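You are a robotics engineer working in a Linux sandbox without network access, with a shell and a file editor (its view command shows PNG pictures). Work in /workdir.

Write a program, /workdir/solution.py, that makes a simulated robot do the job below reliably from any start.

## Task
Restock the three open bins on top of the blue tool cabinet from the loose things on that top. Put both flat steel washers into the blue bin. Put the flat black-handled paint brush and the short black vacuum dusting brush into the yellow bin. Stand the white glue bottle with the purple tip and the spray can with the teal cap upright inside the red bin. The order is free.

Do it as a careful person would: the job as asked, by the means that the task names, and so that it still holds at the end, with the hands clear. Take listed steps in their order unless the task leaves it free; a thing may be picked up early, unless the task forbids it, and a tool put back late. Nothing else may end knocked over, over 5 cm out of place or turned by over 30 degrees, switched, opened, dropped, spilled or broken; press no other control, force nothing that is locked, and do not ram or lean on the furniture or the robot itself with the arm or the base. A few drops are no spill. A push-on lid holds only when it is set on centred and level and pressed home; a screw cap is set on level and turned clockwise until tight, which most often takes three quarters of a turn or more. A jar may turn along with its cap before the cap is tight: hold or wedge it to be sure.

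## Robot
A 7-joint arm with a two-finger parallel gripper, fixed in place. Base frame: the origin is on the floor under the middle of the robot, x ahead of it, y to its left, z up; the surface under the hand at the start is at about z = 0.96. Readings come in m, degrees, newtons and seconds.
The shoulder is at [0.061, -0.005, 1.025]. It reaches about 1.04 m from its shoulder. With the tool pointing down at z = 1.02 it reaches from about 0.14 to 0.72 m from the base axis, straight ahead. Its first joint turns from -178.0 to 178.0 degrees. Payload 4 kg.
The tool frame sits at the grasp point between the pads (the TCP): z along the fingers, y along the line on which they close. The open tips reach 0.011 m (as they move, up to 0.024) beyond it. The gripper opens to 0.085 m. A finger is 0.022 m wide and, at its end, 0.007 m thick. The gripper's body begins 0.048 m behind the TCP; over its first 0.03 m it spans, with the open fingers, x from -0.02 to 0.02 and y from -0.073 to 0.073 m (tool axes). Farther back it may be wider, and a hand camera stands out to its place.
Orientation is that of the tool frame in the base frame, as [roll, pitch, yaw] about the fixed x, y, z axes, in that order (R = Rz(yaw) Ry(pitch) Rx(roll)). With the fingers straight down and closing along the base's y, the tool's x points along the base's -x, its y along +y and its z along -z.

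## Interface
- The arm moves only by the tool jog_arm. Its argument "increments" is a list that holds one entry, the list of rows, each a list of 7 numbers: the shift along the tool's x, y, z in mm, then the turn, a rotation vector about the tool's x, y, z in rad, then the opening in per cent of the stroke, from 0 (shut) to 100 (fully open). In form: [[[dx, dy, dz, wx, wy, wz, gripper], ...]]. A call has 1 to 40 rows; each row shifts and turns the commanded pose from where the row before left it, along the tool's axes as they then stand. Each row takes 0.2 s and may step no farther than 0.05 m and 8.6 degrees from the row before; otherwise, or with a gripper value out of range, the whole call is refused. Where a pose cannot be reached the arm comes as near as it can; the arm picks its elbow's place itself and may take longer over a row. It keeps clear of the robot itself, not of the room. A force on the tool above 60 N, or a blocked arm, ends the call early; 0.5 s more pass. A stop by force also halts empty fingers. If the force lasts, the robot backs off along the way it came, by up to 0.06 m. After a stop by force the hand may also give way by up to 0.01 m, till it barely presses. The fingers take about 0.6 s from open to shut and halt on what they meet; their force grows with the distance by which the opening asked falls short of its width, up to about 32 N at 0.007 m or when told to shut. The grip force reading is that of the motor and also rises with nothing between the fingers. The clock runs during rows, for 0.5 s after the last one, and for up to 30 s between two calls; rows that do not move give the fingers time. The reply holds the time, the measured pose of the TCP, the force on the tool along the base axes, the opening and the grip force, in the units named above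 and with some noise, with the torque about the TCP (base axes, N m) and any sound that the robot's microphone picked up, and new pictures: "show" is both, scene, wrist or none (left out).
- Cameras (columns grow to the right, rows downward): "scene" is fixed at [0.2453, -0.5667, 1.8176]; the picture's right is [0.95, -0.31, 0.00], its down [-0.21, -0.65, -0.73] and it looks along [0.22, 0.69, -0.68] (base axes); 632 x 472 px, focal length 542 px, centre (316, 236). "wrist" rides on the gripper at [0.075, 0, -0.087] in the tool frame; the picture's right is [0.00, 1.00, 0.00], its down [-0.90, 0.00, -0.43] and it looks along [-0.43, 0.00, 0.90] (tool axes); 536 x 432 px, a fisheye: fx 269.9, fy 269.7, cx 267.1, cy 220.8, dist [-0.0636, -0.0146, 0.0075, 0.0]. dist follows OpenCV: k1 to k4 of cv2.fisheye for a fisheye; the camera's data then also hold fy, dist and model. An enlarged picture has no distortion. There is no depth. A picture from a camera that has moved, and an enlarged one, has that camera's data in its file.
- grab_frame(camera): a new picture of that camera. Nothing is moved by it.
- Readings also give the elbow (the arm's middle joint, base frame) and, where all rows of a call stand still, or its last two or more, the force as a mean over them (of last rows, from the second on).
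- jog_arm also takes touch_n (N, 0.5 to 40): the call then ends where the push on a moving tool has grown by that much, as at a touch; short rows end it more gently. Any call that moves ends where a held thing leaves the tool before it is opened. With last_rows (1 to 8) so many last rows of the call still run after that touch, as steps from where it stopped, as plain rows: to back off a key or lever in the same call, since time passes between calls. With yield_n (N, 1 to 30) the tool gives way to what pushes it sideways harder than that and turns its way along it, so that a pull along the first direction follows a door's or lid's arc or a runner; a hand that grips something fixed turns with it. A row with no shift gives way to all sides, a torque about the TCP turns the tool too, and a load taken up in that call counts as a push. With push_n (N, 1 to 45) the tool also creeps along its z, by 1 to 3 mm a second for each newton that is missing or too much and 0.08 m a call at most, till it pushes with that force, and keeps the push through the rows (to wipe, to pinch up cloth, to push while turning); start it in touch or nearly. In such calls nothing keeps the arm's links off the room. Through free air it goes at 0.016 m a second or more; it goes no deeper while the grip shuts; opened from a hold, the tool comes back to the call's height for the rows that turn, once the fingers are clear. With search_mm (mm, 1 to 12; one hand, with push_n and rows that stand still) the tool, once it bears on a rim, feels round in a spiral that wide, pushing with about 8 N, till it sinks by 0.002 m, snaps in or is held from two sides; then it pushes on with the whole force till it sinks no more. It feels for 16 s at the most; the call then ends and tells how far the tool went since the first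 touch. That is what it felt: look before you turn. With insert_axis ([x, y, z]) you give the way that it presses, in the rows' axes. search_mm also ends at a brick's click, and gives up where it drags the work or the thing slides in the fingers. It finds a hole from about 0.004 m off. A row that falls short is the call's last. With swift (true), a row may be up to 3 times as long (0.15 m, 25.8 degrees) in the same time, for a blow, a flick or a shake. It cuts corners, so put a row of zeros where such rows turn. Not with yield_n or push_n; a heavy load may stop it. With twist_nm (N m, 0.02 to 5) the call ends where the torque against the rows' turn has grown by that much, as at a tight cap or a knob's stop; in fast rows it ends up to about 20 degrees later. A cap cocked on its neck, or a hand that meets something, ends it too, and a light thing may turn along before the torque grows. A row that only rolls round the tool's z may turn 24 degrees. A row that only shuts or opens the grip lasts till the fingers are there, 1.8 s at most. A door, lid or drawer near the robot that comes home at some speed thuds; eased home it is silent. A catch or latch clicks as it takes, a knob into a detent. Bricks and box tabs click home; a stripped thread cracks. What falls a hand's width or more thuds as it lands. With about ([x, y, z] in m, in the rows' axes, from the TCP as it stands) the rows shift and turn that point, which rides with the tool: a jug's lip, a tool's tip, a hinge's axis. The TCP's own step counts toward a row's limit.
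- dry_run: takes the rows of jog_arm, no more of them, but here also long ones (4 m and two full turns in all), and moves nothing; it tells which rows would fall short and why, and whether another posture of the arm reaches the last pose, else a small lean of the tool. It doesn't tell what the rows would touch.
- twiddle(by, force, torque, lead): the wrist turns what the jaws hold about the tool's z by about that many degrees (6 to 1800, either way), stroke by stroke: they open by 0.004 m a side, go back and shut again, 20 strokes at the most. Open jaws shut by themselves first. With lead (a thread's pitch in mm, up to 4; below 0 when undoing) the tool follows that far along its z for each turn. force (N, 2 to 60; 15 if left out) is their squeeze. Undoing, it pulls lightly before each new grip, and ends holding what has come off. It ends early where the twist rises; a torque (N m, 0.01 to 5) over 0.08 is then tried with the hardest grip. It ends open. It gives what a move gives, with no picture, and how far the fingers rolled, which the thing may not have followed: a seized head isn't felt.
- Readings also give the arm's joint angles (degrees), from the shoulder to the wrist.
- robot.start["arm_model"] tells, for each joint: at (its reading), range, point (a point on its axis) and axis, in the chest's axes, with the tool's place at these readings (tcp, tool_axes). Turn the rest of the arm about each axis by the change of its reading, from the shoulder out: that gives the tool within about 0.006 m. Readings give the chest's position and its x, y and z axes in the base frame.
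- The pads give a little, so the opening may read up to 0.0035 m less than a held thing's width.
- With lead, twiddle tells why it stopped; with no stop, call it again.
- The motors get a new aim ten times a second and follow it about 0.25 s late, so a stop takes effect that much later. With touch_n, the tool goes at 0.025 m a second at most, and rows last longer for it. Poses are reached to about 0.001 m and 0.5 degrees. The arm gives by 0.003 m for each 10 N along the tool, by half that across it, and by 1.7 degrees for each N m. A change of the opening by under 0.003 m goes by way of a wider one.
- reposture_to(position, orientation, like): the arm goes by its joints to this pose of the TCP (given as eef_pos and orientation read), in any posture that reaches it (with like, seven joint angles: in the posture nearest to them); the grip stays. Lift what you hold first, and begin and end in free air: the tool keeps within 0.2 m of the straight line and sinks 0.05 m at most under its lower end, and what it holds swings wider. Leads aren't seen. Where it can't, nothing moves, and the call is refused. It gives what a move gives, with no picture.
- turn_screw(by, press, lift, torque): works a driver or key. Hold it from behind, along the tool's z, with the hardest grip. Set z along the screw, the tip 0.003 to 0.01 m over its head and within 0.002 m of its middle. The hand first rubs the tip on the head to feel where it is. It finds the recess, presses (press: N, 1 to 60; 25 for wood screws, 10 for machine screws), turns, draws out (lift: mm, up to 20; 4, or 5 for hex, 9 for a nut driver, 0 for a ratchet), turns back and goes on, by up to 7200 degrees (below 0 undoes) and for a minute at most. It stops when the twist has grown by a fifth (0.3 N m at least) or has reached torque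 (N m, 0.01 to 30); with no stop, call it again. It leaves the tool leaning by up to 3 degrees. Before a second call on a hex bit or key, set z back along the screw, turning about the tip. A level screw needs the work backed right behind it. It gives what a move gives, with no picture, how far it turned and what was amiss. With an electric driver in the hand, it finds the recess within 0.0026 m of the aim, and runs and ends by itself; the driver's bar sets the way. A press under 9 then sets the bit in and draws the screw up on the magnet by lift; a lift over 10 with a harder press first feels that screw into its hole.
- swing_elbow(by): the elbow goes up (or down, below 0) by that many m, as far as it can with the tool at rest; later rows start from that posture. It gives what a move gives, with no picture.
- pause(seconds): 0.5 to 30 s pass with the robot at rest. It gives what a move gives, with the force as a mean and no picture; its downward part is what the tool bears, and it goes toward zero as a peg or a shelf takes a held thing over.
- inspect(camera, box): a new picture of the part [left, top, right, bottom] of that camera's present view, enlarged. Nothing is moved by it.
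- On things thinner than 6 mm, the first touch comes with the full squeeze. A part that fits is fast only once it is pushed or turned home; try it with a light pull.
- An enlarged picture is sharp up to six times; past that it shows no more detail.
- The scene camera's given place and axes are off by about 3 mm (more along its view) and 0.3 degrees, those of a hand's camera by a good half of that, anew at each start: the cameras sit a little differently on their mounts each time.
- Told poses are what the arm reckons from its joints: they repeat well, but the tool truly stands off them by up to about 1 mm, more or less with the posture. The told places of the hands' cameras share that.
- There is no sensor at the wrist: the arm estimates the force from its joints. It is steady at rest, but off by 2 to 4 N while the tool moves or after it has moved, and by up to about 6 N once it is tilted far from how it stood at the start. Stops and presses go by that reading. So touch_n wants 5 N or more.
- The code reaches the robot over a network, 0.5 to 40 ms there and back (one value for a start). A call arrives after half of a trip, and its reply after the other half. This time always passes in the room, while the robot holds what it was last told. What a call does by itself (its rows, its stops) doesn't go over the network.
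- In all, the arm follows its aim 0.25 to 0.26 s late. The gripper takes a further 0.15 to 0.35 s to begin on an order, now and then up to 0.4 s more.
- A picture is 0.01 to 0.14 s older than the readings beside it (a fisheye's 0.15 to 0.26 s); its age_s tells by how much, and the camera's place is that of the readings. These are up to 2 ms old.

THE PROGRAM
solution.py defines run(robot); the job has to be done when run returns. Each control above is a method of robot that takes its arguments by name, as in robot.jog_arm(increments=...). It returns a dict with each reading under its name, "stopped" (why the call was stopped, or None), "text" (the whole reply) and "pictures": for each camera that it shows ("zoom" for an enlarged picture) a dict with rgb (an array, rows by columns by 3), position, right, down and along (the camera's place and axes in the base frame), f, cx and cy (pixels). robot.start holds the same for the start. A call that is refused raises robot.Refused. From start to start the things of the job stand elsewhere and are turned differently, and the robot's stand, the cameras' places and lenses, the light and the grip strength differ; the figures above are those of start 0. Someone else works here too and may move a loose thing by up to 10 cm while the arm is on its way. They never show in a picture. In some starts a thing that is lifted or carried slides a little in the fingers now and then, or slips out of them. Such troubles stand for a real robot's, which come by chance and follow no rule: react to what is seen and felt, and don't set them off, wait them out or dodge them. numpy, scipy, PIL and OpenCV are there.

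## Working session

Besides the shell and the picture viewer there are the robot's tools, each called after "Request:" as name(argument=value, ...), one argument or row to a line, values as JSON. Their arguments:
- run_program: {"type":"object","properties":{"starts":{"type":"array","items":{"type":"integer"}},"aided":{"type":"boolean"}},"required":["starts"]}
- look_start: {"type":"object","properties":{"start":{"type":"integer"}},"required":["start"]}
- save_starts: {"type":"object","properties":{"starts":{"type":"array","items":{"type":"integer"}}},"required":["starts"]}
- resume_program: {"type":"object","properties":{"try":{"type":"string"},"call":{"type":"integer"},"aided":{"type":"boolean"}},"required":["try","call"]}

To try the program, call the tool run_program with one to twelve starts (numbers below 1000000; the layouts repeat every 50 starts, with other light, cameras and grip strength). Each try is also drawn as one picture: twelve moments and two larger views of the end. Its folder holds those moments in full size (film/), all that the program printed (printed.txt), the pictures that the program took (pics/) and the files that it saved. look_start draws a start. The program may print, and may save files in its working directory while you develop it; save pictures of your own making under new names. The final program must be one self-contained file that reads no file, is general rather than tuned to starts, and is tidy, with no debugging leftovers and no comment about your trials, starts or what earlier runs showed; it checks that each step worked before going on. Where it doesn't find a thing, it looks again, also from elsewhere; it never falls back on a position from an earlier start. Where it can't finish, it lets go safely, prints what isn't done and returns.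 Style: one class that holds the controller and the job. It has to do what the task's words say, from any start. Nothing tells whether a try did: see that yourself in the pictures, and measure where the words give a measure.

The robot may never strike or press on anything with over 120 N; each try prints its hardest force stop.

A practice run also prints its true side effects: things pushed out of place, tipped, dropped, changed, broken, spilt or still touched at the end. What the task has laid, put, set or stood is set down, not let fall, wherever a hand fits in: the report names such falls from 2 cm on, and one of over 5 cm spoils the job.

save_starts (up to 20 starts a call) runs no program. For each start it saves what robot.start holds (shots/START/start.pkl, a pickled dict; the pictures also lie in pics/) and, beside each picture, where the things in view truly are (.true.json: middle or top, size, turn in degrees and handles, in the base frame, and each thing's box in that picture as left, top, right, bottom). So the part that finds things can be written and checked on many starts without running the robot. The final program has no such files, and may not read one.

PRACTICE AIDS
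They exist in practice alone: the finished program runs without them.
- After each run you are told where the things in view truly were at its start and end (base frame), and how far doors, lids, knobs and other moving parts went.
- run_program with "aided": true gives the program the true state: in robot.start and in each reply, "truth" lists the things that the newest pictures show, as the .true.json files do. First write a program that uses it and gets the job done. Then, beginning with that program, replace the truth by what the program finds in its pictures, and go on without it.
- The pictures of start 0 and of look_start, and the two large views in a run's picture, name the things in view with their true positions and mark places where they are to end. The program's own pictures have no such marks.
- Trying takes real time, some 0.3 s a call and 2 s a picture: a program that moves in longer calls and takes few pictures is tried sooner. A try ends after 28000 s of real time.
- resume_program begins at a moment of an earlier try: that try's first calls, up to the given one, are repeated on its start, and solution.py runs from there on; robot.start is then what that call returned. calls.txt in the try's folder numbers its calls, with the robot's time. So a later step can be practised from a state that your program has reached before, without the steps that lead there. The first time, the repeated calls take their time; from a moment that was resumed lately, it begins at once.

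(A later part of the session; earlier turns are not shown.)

```bash
cd /workdir && sed -n 1220,1520p solution.py
```

```text
                   for first in range(0, len(poses), 40))

    def slide(self, *poses, pace=0.015, **options):
        """Go along short straight lines that are known to be free."""
        waypoints = to_vector(np.array(poses))
        waypoints[:, 5] = self.here()[5] + wrap(waypoints[:, 5] - self.here()[5])
        return self.follow(waypoints, pace, **options)

    def drive(self, waypoints, pace):
        """Go along a planned way; where the arm falls short, go on with the elbow higher."""
        for _ in range(3):
            if self.follow(waypoints, pace, **self.guard):
                return
            if self.reading["stopped"] or np.linalg.norm(self.reading["force"]) > 12:
                self.slide(shift(z=0.02) @ self.pose)
                break
            self.reading = self.robot.swing_elbow(by=0.3)
            self.aim = self.pose
            waypoints = self.plan_way(self.here(), to_pose(waypoints[-1]))
        raise RuntimeError("the arm did not get where it was sent")

    def travel(self, goal):
        """Go to a pose by a free way."""
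        self.aim = self.pose
        self.drive(self.plan_way(self.here(), goal), CARRY if self.held else 0.04)

    def unwind(self, azimuth):
        """Bring the arm back into one plane before its elbow's drift winds a joint to its stop."""
        if abs(self.reading["joint angles"][2]) > 35:
            with suppress(self.robot.Refused):
                self.reading = self.robot.reposture_to(
                    position=self.reading["eef_pos"], orientation=self.reading["orientation"],
                    like=[-float(np.degrees(azimuth)), 15, 0, 60, 0, 80, 0])

    def touch_down(self, goal):
        """Sink to a pose, or a little below it, until the tool or its load bears on something."""
        for _ in range(4):
            before = self.pose[2, 3]
            self.slide(shift(z=-0.005) @ goal, pace=0.0015, touch_n=6)
            if self.pose[2, 3] < goal[2, 3] + 0.001 or before - self.pose[2, 3] < 0.0015:
                return
            self.slide(shift(z=0.001) @ self.aim)

    def set_fingers(self, opening):
        if opening != self.opening:
            self.opening = opening
            self.jog([self.aim] * 3)

    # ---------------------------------------------------------------- the job

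    def approach(self, thing):
        """Bring the open fingers round a thing that is seen to be still there; give the plan."""
        doubted = False
        for attempt in range(8):
            self.look_from(thing.base[:3, 3])
            seen = self.look_again(thing, from_afar=True)
            if not seen:
                raise RuntimeError(f"the {thing.kind} is not where it was")
            trusted = doubted and apart(seen.base, thing.base) < 0.008
            off_centre = aside(seen.base, thing.base) > 0.03
            thing.base, thing.rest, doubted = seen.base, seen.rest, False
            if off_centre:
                continue
            may_drag = attempt < 5 and not self.is_in_place(thing)
            if is_fallen(thing):
                may_drag = may_drag and tilt_of(thing) > 1.45   # the fingers slide off a slope
                if (self.stand_up(thing, WORST / 2) or (may_drag and self.drag(thing))
                        or self.stand_up(thing, WORST)):
                    continue
                raise RuntimeError(f"the hand has no room to stand the {thing.kind} up")
            grip, choice, cost = self.plan_grip(thing, JOB[thing.kind].pitch)
            tight = cost > 8 or self.pick_cost(thing, grip[None])[0] > 1.5
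            if tight and may_drag and thing.kind in FLAT and self.drag(thing):
                continue
            if cost > WORST and thing.kind == "washer":     # the pads' corners hold it less surely
                grip, choice, cost = self.plan_grip(thing, (0, 0.65))
            if cost > WORST:
                if self.is_in_place(thing):
                    self.stowed.append(thing)
                raise RuntimeError(f"the hand has no room for the {thing.kind}")
            goal = thing.base @ grip
            self.set_fingers(JOB[thing.kind].come)
            self.travel(goal @ shift(z=-HOVER))
            if ((trusted or self.is_unchanged(thing))
                    and self.slide(shift(z=0.005) @ goal, pace=0.005, touch_n=8)
                    and (trusted or self.is_unchanged(thing))):
                return grip, choice
            self.slide(goal @ shift(z=-HOVER))
            doubted = True
        raise RuntimeError(f"the fingers do not get round the {thing.kind}")

    def stand_up(self, thing, limit):
        """Tip a fallen thing up unless that costs over the limit; tell whether it was tried."""
        def plan(by_middle):
            choice, cost = self.minimise(
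                lambda tries: self.raisings(thing, thing.base, tries, by_middle)[2],
                *RAISING, 1200, 20)
            return cost + 2 * by_middle, by_middle, choice

        cost, by_middle, choice = min(plan(False), plan(True))
        if cost > limit:
            return False
        (frames,), (grip,), _ = self.raisings(thing, thing.base, choice[None], by_middle)
        poses, opening = frames @ grip, STROKE if by_middle else JOB[thing.kind].come
        self.set_fingers(opening)
        self.travel(poses[0] @ shift(z=-HOVER))
        if self.slide(poses[0], pace=0.005, touch_n=8):
            self.set_fingers(0)
            if self.holds(thing.kind) and self.slide(*shift(z=0.004) @ poses[1:], pace=0.01):
                self.touch_down(poses[-1])
                thing.base, thing.rest = frames[-1], np.eye(4)
            self.set_fingers(opening)
        self.slide(self.aim @ shift(z=-HOVER))
        return True

    def drag(self, thing):
        """Draw a lying thing into the open under the fingertips; tell whether it was tried."""
        touch, move, cost = self.plan_drag(thing)
        if cost > WORST or np.linalg.norm(move[:2, 3]) < 0.006:
            return False
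        self.set_fingers(AJAR)
        self.travel(touch @ shift(z=-HOVER))
        if self.slide(shift(z=0.005) @ touch, pace=0.005, touch_n=8):
            self.touch_down(touch)
            self.slide(shift(z=-0.001) @ self.aim, shift(z=-0.001) @ move @ self.aim, pace=0.004)
            thing.base = move @ thing.base
        self.slide(self.aim @ shift(z=-HOVER))
        return True

    def pick(self, thing, grip):
        job, goal = JOB[thing.kind], thing.base @ grip
        if thing.kind in ("washer", "paint brush"):
            self.touch_down(shift(z=-0.001) @ goal)
            self.slide(shift(z=-0.0008) @ self.aim)
        else:
            self.slide(goal, pace=0.005, touch_n=8)
        for opening in job.squeeze:
            self.set_fingers(opening)
        if not self.holds(thing.kind) or self.reading["gripper_width"] > job.width + 0.007:
            self.set_fingers(job.come)
            self.slide(goal @ shift(z=-HOVER))
            raise RuntimeError(f"the grip on the {thing.kind} failed")
        self.things = [other for other in self.things if other is not thing]
        self.held = body(thing.kind, np.linalg.inv(grip), thing.rest)
        self.held.retreat = shift(z=LIFT) @ goal    # from here it can be set down again

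    def sag(self):
        """How far a held can has slid down in the fingers: its cap then looks smaller."""
        if self.held.kind != "spray can":
            return 0
        view, sags = self.glance(), np.arange(0, 0.06, 0.001)
        cap = apply(self.pose @ self.held.base @ shift(z=-sags), ring(0.033, 0.171))
        seen = (colour_mask(view, "teal").sum(0) > 5).sum()
        return sags[np.abs(np.ptp(project(view, cap)[0], axis=1) - seen).argmin()]

    def carry(self, goal):
        """Lift the load and take it to a pose, unless a look on the way shows something moved."""
        start = self.here()
        start[2] = max(start[2], self.held.retreat[2, 3])
        way = self.plan_way(start, goal)
        for waypoint, pace in ((start, 0.006), (way[0], CARRY)):
            self.drive([waypoint], pace)
            if self.sag() > 0.01:
                self.held.retreat = self.aim
                raise RuntimeError(f"the {self.held.kind} slid in the fingers")
        if self.look_round([self.glance(), self.glance("scene")]):
            return False
        self.drive(way[1:], CARRY)
        return True

    def place(self, thing, grip, choice):
        """Set the load down in its bin, and plan anew if something is moved meanwhile."""
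        def placings(tries):
            return self.placings(thing, np.tile(grip, (len(tries), 1, 1)), tries, checks=13)

        job = JOB[thing.kind]
        for _ in range(4):
            choice, cost = self.minimise(lambda tries: placings(tries)[2], *PLACING, 300, 12, 100,
                                         [choice])
            if cost > WORST:
                break
            (gate,), (spot,), _ = placings(choice[None])
            near = shift(z=NEAR) @ spot
            descent = between(gate, near, 13)
            roomy = (self.clearance(descent)[0] > 0.009) & (descent[:, 2, 3] > spot[2, 3] + 0.04)
            if not self.carry(descent[np.cumprod(roomy[1:]).sum()]):
                continue
            if self.slide(near, pace=0.005, touch_n=8):
                self.touch_down(shift(z=-choice[5]) @ spot)
            elif self.pose[2, 3] - self.sag() > spot[2, 3] + 0.01:
                self.slide(gate)
                break
            self.stowed.append(body(thing.kind, self.pose @ self.held.base))
            self.held = None
            self.set_fingers(job.go)
            self.slide(max(near, self.aim, key=lambda pose: pose[2, 3]), gate, pace=0.012)
            return
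        raise RuntimeError(f"the {thing.kind} does not go into the {job.bin} bin")

    def stow(self, thing):
        colour = JOB[thing.kind].bin
        grip, choice = self.approach(thing)
        self.pick(thing, grip)
        self.place(thing, grip, choice)
        known = len(self.things)
        self.look_into(colour)
        arrived = [other for other in self.things[known:] if other.kind == thing.kind]
        if not arrived:
            raise RuntimeError(f"the {thing.kind} is not to be seen in the {colour} bin")
        self.stowed.append(arrived[0])

    def put_back(self):
        """Set what is in the hand down on the mat again, or failing that on what is below it.

        The can is set down firmly: that presses its cap home again if it has come off.
        """
        kind = self.held.kind
        with suppress(RuntimeError):
            self.travel(self.held.retreat)
        if self.held:
            self.held = None
            self.slide(shift(z=TOP - self.aim[2, 3]) @ self.aim, pace=0.002,
                       touch_n=25 if kind == "spray can" else 7)
            self.set_fingers(JOB[kind].come)
            self.slide(self.aim @ shift(z=-HOVER))

    def straighten(self, colour):
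        """Draw a bin that was knocked aside back to its place, by the top of a side wall."""
        def ways(tries):
            at, side, pitch = tries.T
            grips = (shift(at, np.copysign(0.073, side), 0.109) @ turn(y=-pitch) @ DOWN
                     @ shift(z=-tip_reach(0)))
            return between(aligned(box.base, home) @ grips, home @ grips, 5)

        def cost(tries):
            way = with_approaches(ways(tries))
            return (self.crowding(self.room(way, opening, others).min(1), 0.012)
                    + self.strain(way).max(1) + tries ** 2 @ (50, 0, 1))

        box, home, opening = self.bins[colour], self.homes[colour], 0.025
        others = [thing for thing in self.obstacles()[0] if thing is not box]
        best, lowest = self.minimise(cost, (-0.07, -1, 0), (0.07, 1, 0.6))
        if lowest > WORST:
            raise RuntimeError(f"the hand has no room to draw the {colour} bin back")
        way = ways(best[None])[0]
        self.set_fingers(opening)
        self.travel(way[0] @ shift(z=-HOVER))
        if self.slide(way[0], pace=0.005, touch_n=8):
            self.set_fingers(0)
            self.slide(way[-1], pace=0.004, touch_n=15)
            self.set_fingers(opening)
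            self.move_bin(colour, self.aim @ np.linalg.inv(way[0]) @ box.base)
        self.slide(self.aim @ shift(z=-HOVER))

    def work(self, failures):
        """See where everything is and stow it, first what has given the least trouble."""
        self.survey()
        while todo := [thing for thing in self.things if not self.is_done(thing)
                       and failures[thing.kind] < ATTEMPTS * JOB[thing.kind].count]:
            todo.sort(key=lambda thing: list(JOB).index(thing.kind))
            thing = min(todo, key=lambda thing: failures[thing.kind] // 3)
            failures[thing.kind] += 1
            self.stow(thing)
        for colour in self.knocked_aside():
            if failures[colour] < ATTEMPTS / 2:
                failures[colour] += 1
                self.straighten(colour)
                raise RuntimeError(f"the {colour} bin had to be drawn back to its place")
        for kind in filter(self.missing, JOB):
            if failures[kind] < ATTEMPTS * JOB[kind].count:
                failures[kind] += JOB[kind].count
                raise RuntimeError(f"a {kind} is not to be seen")

    def run(self):
        failures = Counter()
        for _ in range(4 * ATTEMPTS):
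            try:
                self.work(failures)
                break
            except (RuntimeError, self.robot.Refused) as trouble:
                print(f"Looking again: {trouble}.")
            with suppress(RuntimeError, self.robot.Refused):
                if self.held:
                    self.put_back()
        with suppress(RuntimeError, self.robot.Refused):
            if self.cabinet:
                self.look_from((self.cabinet.base @ shift(-0.15))[:3, 3], 0.42)
        for kind, job in JOB.items():
            done = sum(thing.kind == kind and self.is_done(thing) for thing in self.things)
            if done < job.count:
                print(f"Not done: {job.count - done} {kind} for the {job.bin} bin.")
        for colour in self.knocked_aside():
            print(f"Not done: the {colour} bin is not back in its place.")


def run(robot):
    Restocker(robot).run()
```

```bash
cd /workdir && for s in 2063 2068; do echo == $s; grep -n "swing\|repost" runs/074_start$s/calls.txt; done; for d in runs/074_*; do echo $d $(grep -c swing $d/calls.txt) $(grep -c repost $d/calls.txt); done; cat dev/probe2.py; cat dev/build.sh; ls runs/074_start2063/pics | head -20
```

```text
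== 2063
56:56 95.0 s reposture_to
216:216 354.1 s reposture_to
220:220 357.7 s reposture_to
224:224 360.2 s reposture_to
== 2068
17:17 17.1 s reposture_to
85:85 144.2 s reposture_to
253:253 425.0 s reposture_to
runs/074_start2060 0 1
runs/074_start2061 0 2
runs/074_start2062 0 2
runs/074_start2063 0 4
runs/074_start2064 0 1
runs/074_start2065 0 0
runs/074_start2066 0 0
runs/074_start2067 0 0
runs/074_start2068 0 3
runs/074_start2069 0 2
runs/074_start2070 0 2
runs/074_start2071 0 1
def run(robot):
    s = robot.start
    print(s["stopped"], "|", [s[k] for k in ("eef_pos", "orientation", "force", "joint angles", "gripper_width")], s["text"][-330:])
    for cam in ("wrist", "scene"):
        robot.grab_frame(camera=cam)
#!/bin/bash
# usage: build.sh [tail names...]
cd /workdir
cat src/[a-y]_*.py > solution.py
for t in "$@"; do cat dev/tail_$t.py >> solution.py; done
python3 -c "import ast;ast.parse(open('/workdir/solution.py').read())"
000_scene.json
000_scene.png
000_wrist.json
000_wrist.png
003_wrist.json
003_wrist.png
004_scene.json
004_scene.png
006_wrist.json
006_wrist.png
007_zoom.json
007_zoom.png
009_wrist.json
009_wrist.png
010_zoom.json
010_zoom.png
013_wrist.json
013_wrist.png
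014_zoom.json
014_zoom.png
```

View /workdir/runs/074_start2063/film.png

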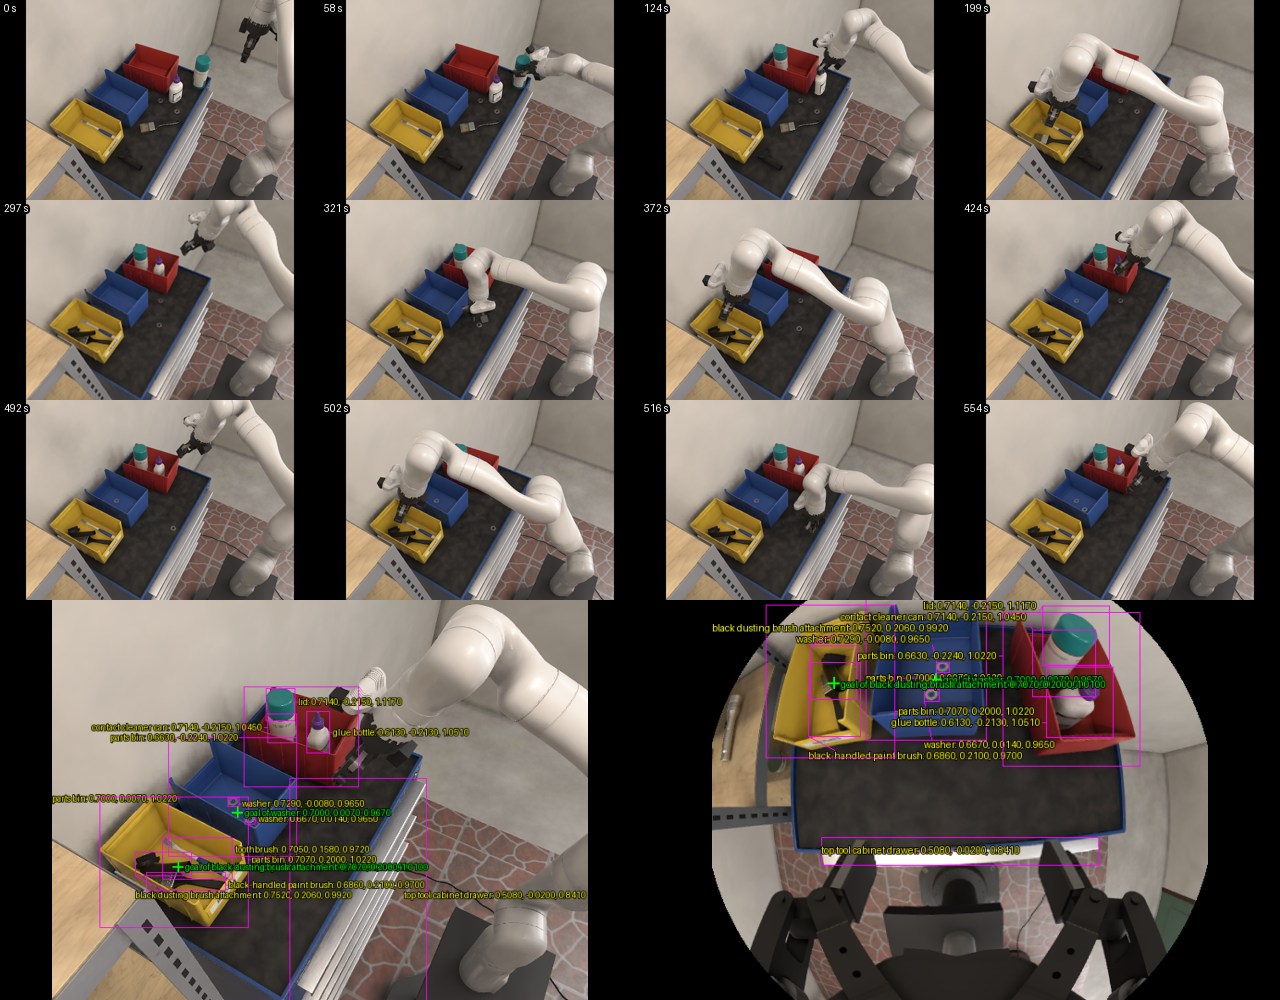

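View /workdir/runs/074_start2068/film.png

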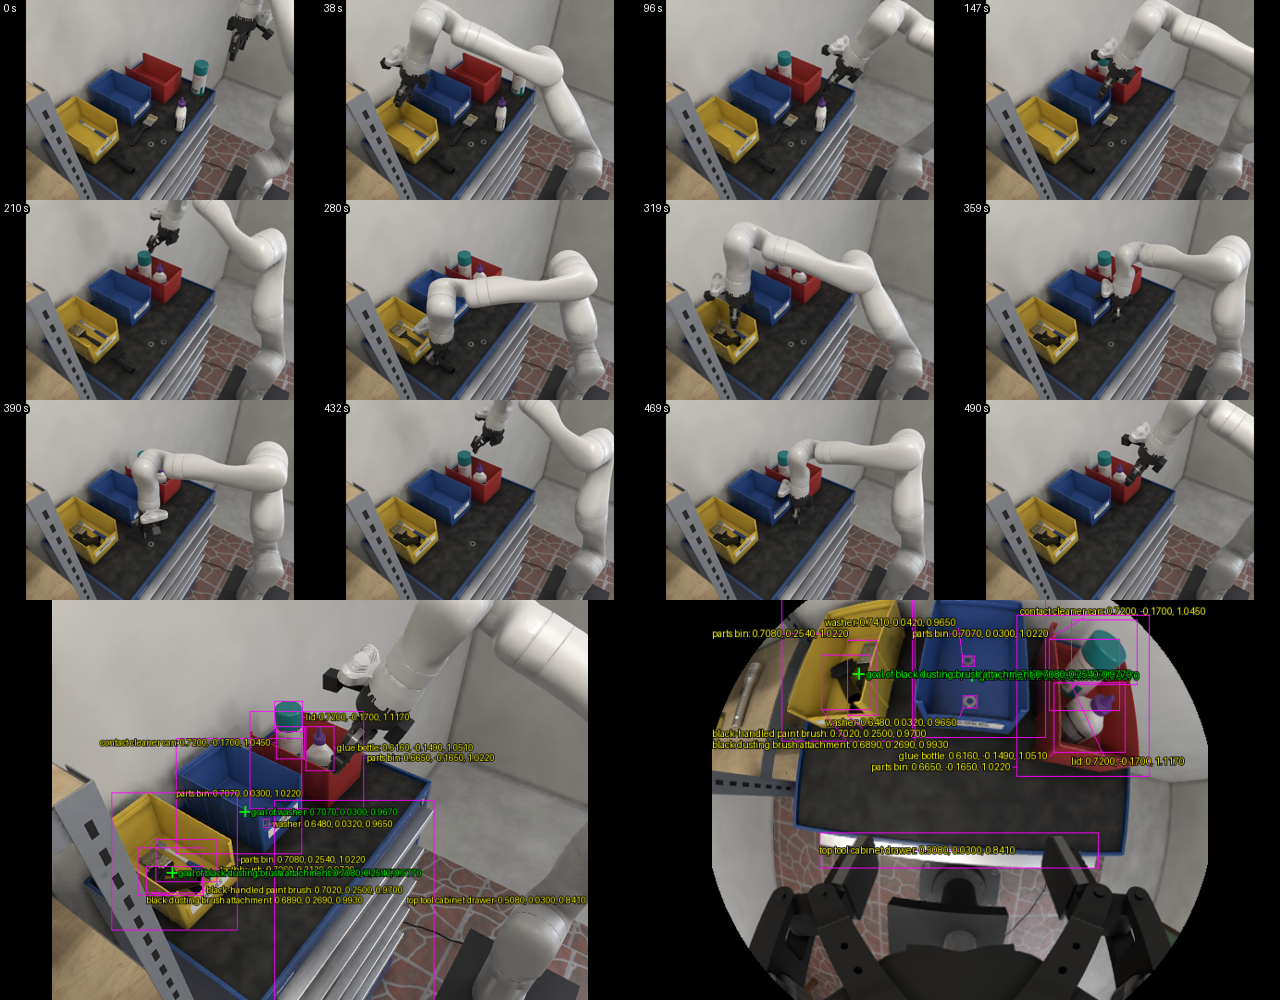

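```bash
cd /workdir && awk '$2>455 && $2<495' runs/074_start2063/calls.txt | tr '\n' ';'; echo; echo; awk '$2>385 && $2<432' runs/074_start2068/calls.txt | tr '\n' ';'
```

```text
284 455.3 s jog_arm;285 459.5 s jog_arm;286 459.5 s grab_frame;287 459.5 s grab_frame;288 462.9 s jog_arm;289 463.0 s grab_frame;290 463.0 s grab_frame;291 465.4 s jog_arm;292 466.5 s jog_arm;293 467.9 s jog_arm;294 469.2 s jog_arm;295 475.1 s jog_arm;296 478.8 s jog_arm;297 479.6 s jog_arm;298 480.9 s jog_arm;299 483.5 s jog_arm;300 485.4 s jog_arm;301 485.4 s grab_frame;302 485.5 s inspect;303 487.1 s jog_arm;304 487.1 s grab_frame;305 487.1 s inspect;306 488.7 s jog_arm;307 488.8 s grab_frame;308 488.8 s inspect;309 490.4 s jog_arm;310 490.4 s grab_frame;311 490.5 s inspect;312 492.1 s jog_arm;313 492.1 s grab_frame;314 492.2 s inspect;315 492.2 s grab_frame;

228 385.2 s jog_arm;229 390.4 s jog_arm;230 390.4 s grab_frame;231 390.4 s grab_frame;232 393.9 s jog_arm;233 393.9 s grab_frame;234 393.9 s grab_frame;235 396.4 s jog_arm;236 397.5 s jog_arm;237 399.0 s jog_arm;238 400.3 s jog_arm;239 408.4 s jog_arm;240 409.1 s jog_arm;241 410.4 s jog_arm;242 415.0 s jog_arm;243 416.9 s jog_arm;244 416.9 s grab_frame;245 417.0 s inspect;246 418.7 s jog_arm;247 418.8 s grab_frame;248 418.8 s inspect;249 420.6 s jog_arm;250 420.6 s grab_frame;251 420.6 s inspect;252 422.4 s jog_arm;253 425.0 s reposture_to;254 425.0 s grab_frame;255 425.1 s inspect;256 426.9 s jog_arm;257 426.9 s grab_frame;258 426.9 s inspect;259 427.0 s grab_frame;
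```

```bash
cd /workdir && cp dev/probe2.py solution.py
```

```text
(no output)
```

Request:
resume_program(
  try="074_start2068",
  call=240,
)

```text
start 2068: the program ran to its end; ended at 409 s after 2 calls; force stops 0; side effects: none; picture: runs/075_start2068/film.png
truly, at the start (base frame, m): washer middle [0.472, 0.126, 0.961], turned -127.0 degrees; parts bin middle [0.707, 0.03, 1.022], turned -90.0 degrees; washer middle [0.436, 0.088, 0.961], turned 128.0 degrees; black-handled paint brush middle [0.541, 0.091, 0.966], turned -175.0 degrees; parts bin middle [0.707, 0.25, 1.022], turned -90.0 degrees; black dusting brush attachment middle [0.508, 0.252, 0.979], turned -87.0 degrees; glue bottle middle [0.424, -0.021, 1.047], turned 111.0 degrees; contact cleaner can middle [0.464, -0.259, 1.041], turned 56.0 degrees; lid middle [0.464, -0.259, 1.113], turned 56.0 degrees; parts bin middle [0.665, -0.165, 1.022], turned 88.0 degrees
truly, at the end (base frame, m): washer middle [0.468, 0.121, 0.961], turned -127.0 degrees; parts bin middle [0.707, 0.03, 1.022], turned -90.0 degrees; black-handled paint brush middle [0.702, 0.25, 0.97], turned -90.0 degrees; parts bin middle [0.708, 0.254, 1.022], turned -90.0 degrees; black dusting brush attachment middle [0.689, 0.269, 0.993], turned -52.0 degrees; glue bottle middle [0.616, -0.149, 1.051], turned 36.0 degrees; top tool cabinet drawer middle [0.508, 0.03, 0.841], slid to 0.0 (shut 0.0, open 0.375); toothbrush middle [0.706, 0.212, 0.972], turned 0.0 degrees; second tool cabinet drawer middle [0.508, 0.03, 0.694], slid to 0.0 (shut 0.0, open 0.375); parts bin middle [0.665, -0.165, 1.022], turned 88.0 degrees; lid middle [0.72, -0.17, 1.117], turned 73.0 degrees
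truly, parts that move: top tool cabinet drawer slides from 0 (shut) to 375 (open) mm: 0 at the start, 0 to 0 on the way, 0 at the end; second tool cabinet drawer slides from 0 (shut) to 375 (open) mm: 0 at the start, 0 to 0 on the way, 0 at the end; third tool cabinet drawer slides from 0 (shut) to 375 (open) mm: 0 at the start, 0 to 0 on the way, 0 at the end
stopped in row 1: the held thing left the tool; the commanded pose is now the measured one | [[0.4743, 0.1245, 1.0145], [179.9, 0.1, 141.8], [-0.4, 0.9, -0.1], [26.1, 18.5, 13.0, 90.3, -4.3, 71.5, 129.4], 0.0216] [26.1, 18.5, 13.0, 90.3, -4.3, 71.5, 129.4]
elbow: [0.184, 0.054, 1.423]
joints allow a turn about the tool's z of: [360.0, -50.0]
chest position: [0.0001, 0.0, 1.0249]
chest axes: [[1.0, 0.0, 0.0001], [0.0, 1.0, 0.0], [-0.0001, 0.0, 1.0]]
stopped in row 1: the held thing left the tool; the commanded pose is now the measured one
```

Request:
resume_program(
  try="074_start2063",
  call=297,
)

```text
start 2063: the program ran to its end; ended at 480 s after 2 calls; force stops 0; side effects: none; picture: runs/076_start2063/film.png
truly, at the start (base frame, m): washer middle [0.549, -0.114, 0.961], turned 112.0 degrees; parts bin middle [0.7, 0.007, 1.022], turned 87.0 degrees; washer middle [0.452, -0.097, 0.961], turned -120.0 degrees; black-handled paint brush middle [0.479, 0.002, 0.966], turned -49.0 degrees; parts bin middle [0.707, 0.2, 1.022], turned -90.0 degrees; black dusting brush attachment middle [0.508, 0.202, 0.979], turned -87.0 degrees; glue bottle middle [0.493, -0.158, 1.047], turned 69.0 degrees; contact cleaner can middle [0.431, -0.295, 1.041], turned -49.0 degrees; lid middle [0.431, -0.295, 1.113], turned -49.0 degrees
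truly, at the end (base frame, m): washer middle [0.426, -0.01, 0.961], turned -162.0 degrees; parts bin middle [0.7, 0.007, 1.022], turned 87.0 degrees; washer middle [0.729, -0.008, 0.965], turned 171.0 degrees; black-handled paint brush middle [0.686, 0.21, 0.97], turned -68.0 degrees; parts bin middle [0.707, 0.2, 1.022], turned -90.0 degrees; black dusting brush attachment middle [0.752, 0.206, 0.992], turned -65.0 degrees; glue bottle middle [0.613, -0.213, 1.051], turned 90.0 degrees; contact cleaner can middle [0.714, -0.215, 1.045], turned -24.0 degrees; top tool cabinet drawer middle [0.508, -0.02, 0.841], slid to 0.0 (shut 0.0, open 0.375); parts bin middle [0.663, -0.224, 1.022], turned 95.0 degrees; toothbrush middle [0.705, 0.158, 0.972], turned 0.0 degrees; second tool cabinet drawer middle [0.508, -0.02, 0.694], slid to 0.0 (shut 0.0, open 0.375); lid middle [0.714, -0.215, 1.117], turned -24.0 degrees
truly, parts that move: top tool cabinet drawer slides from 0 (shut) to 375 (open) mm: 0 at the start, 0 to 0 on the way, 0 at the end; second tool cabinet drawer slides from 0 (shut) to 375 (open) mm: 0 at the start, 0 to 0 on the way, 0 at the end; third tool cabinet drawer slides from 0 (shut) to 375 (open) mm: 0 at the start, 0 to 0 on the way, 0 at the end
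stopped in row 1: the held thing left the tool; the commanded pose is now the measured one | [[0.4151, -0.0101, 1.0238], [-173.6, -2.3, -21.4], [0.2, 0.8, 0.4], [2.0, 5.2, 9.6, 105.8, -7.2, 65.5, -11.0], 0.0207] 2.0, 5.2, 9.6, 105.8, -7.2, 65.5, -11.0]
elbow: [0.1, -0.0039, 1.4441]
joints allow a turn about the tool's z of: [160.0, -190.0]
chest position: [-0.0001, 0.0, 1.0249]
chest axes: [[1.0, 0.0, 0.0], [0.0, 1.0, 0.0001], [0.0, -0.0001, 1.0]]
stopped in row 1: the held thing left the tool; the commanded pose is now the measured one
```

```bash
cd /workdir && cp dev/final_v6.py solution.py && cmp solution.py runs/074_start2060/solution.py && echo restored
```

```text
restored
```

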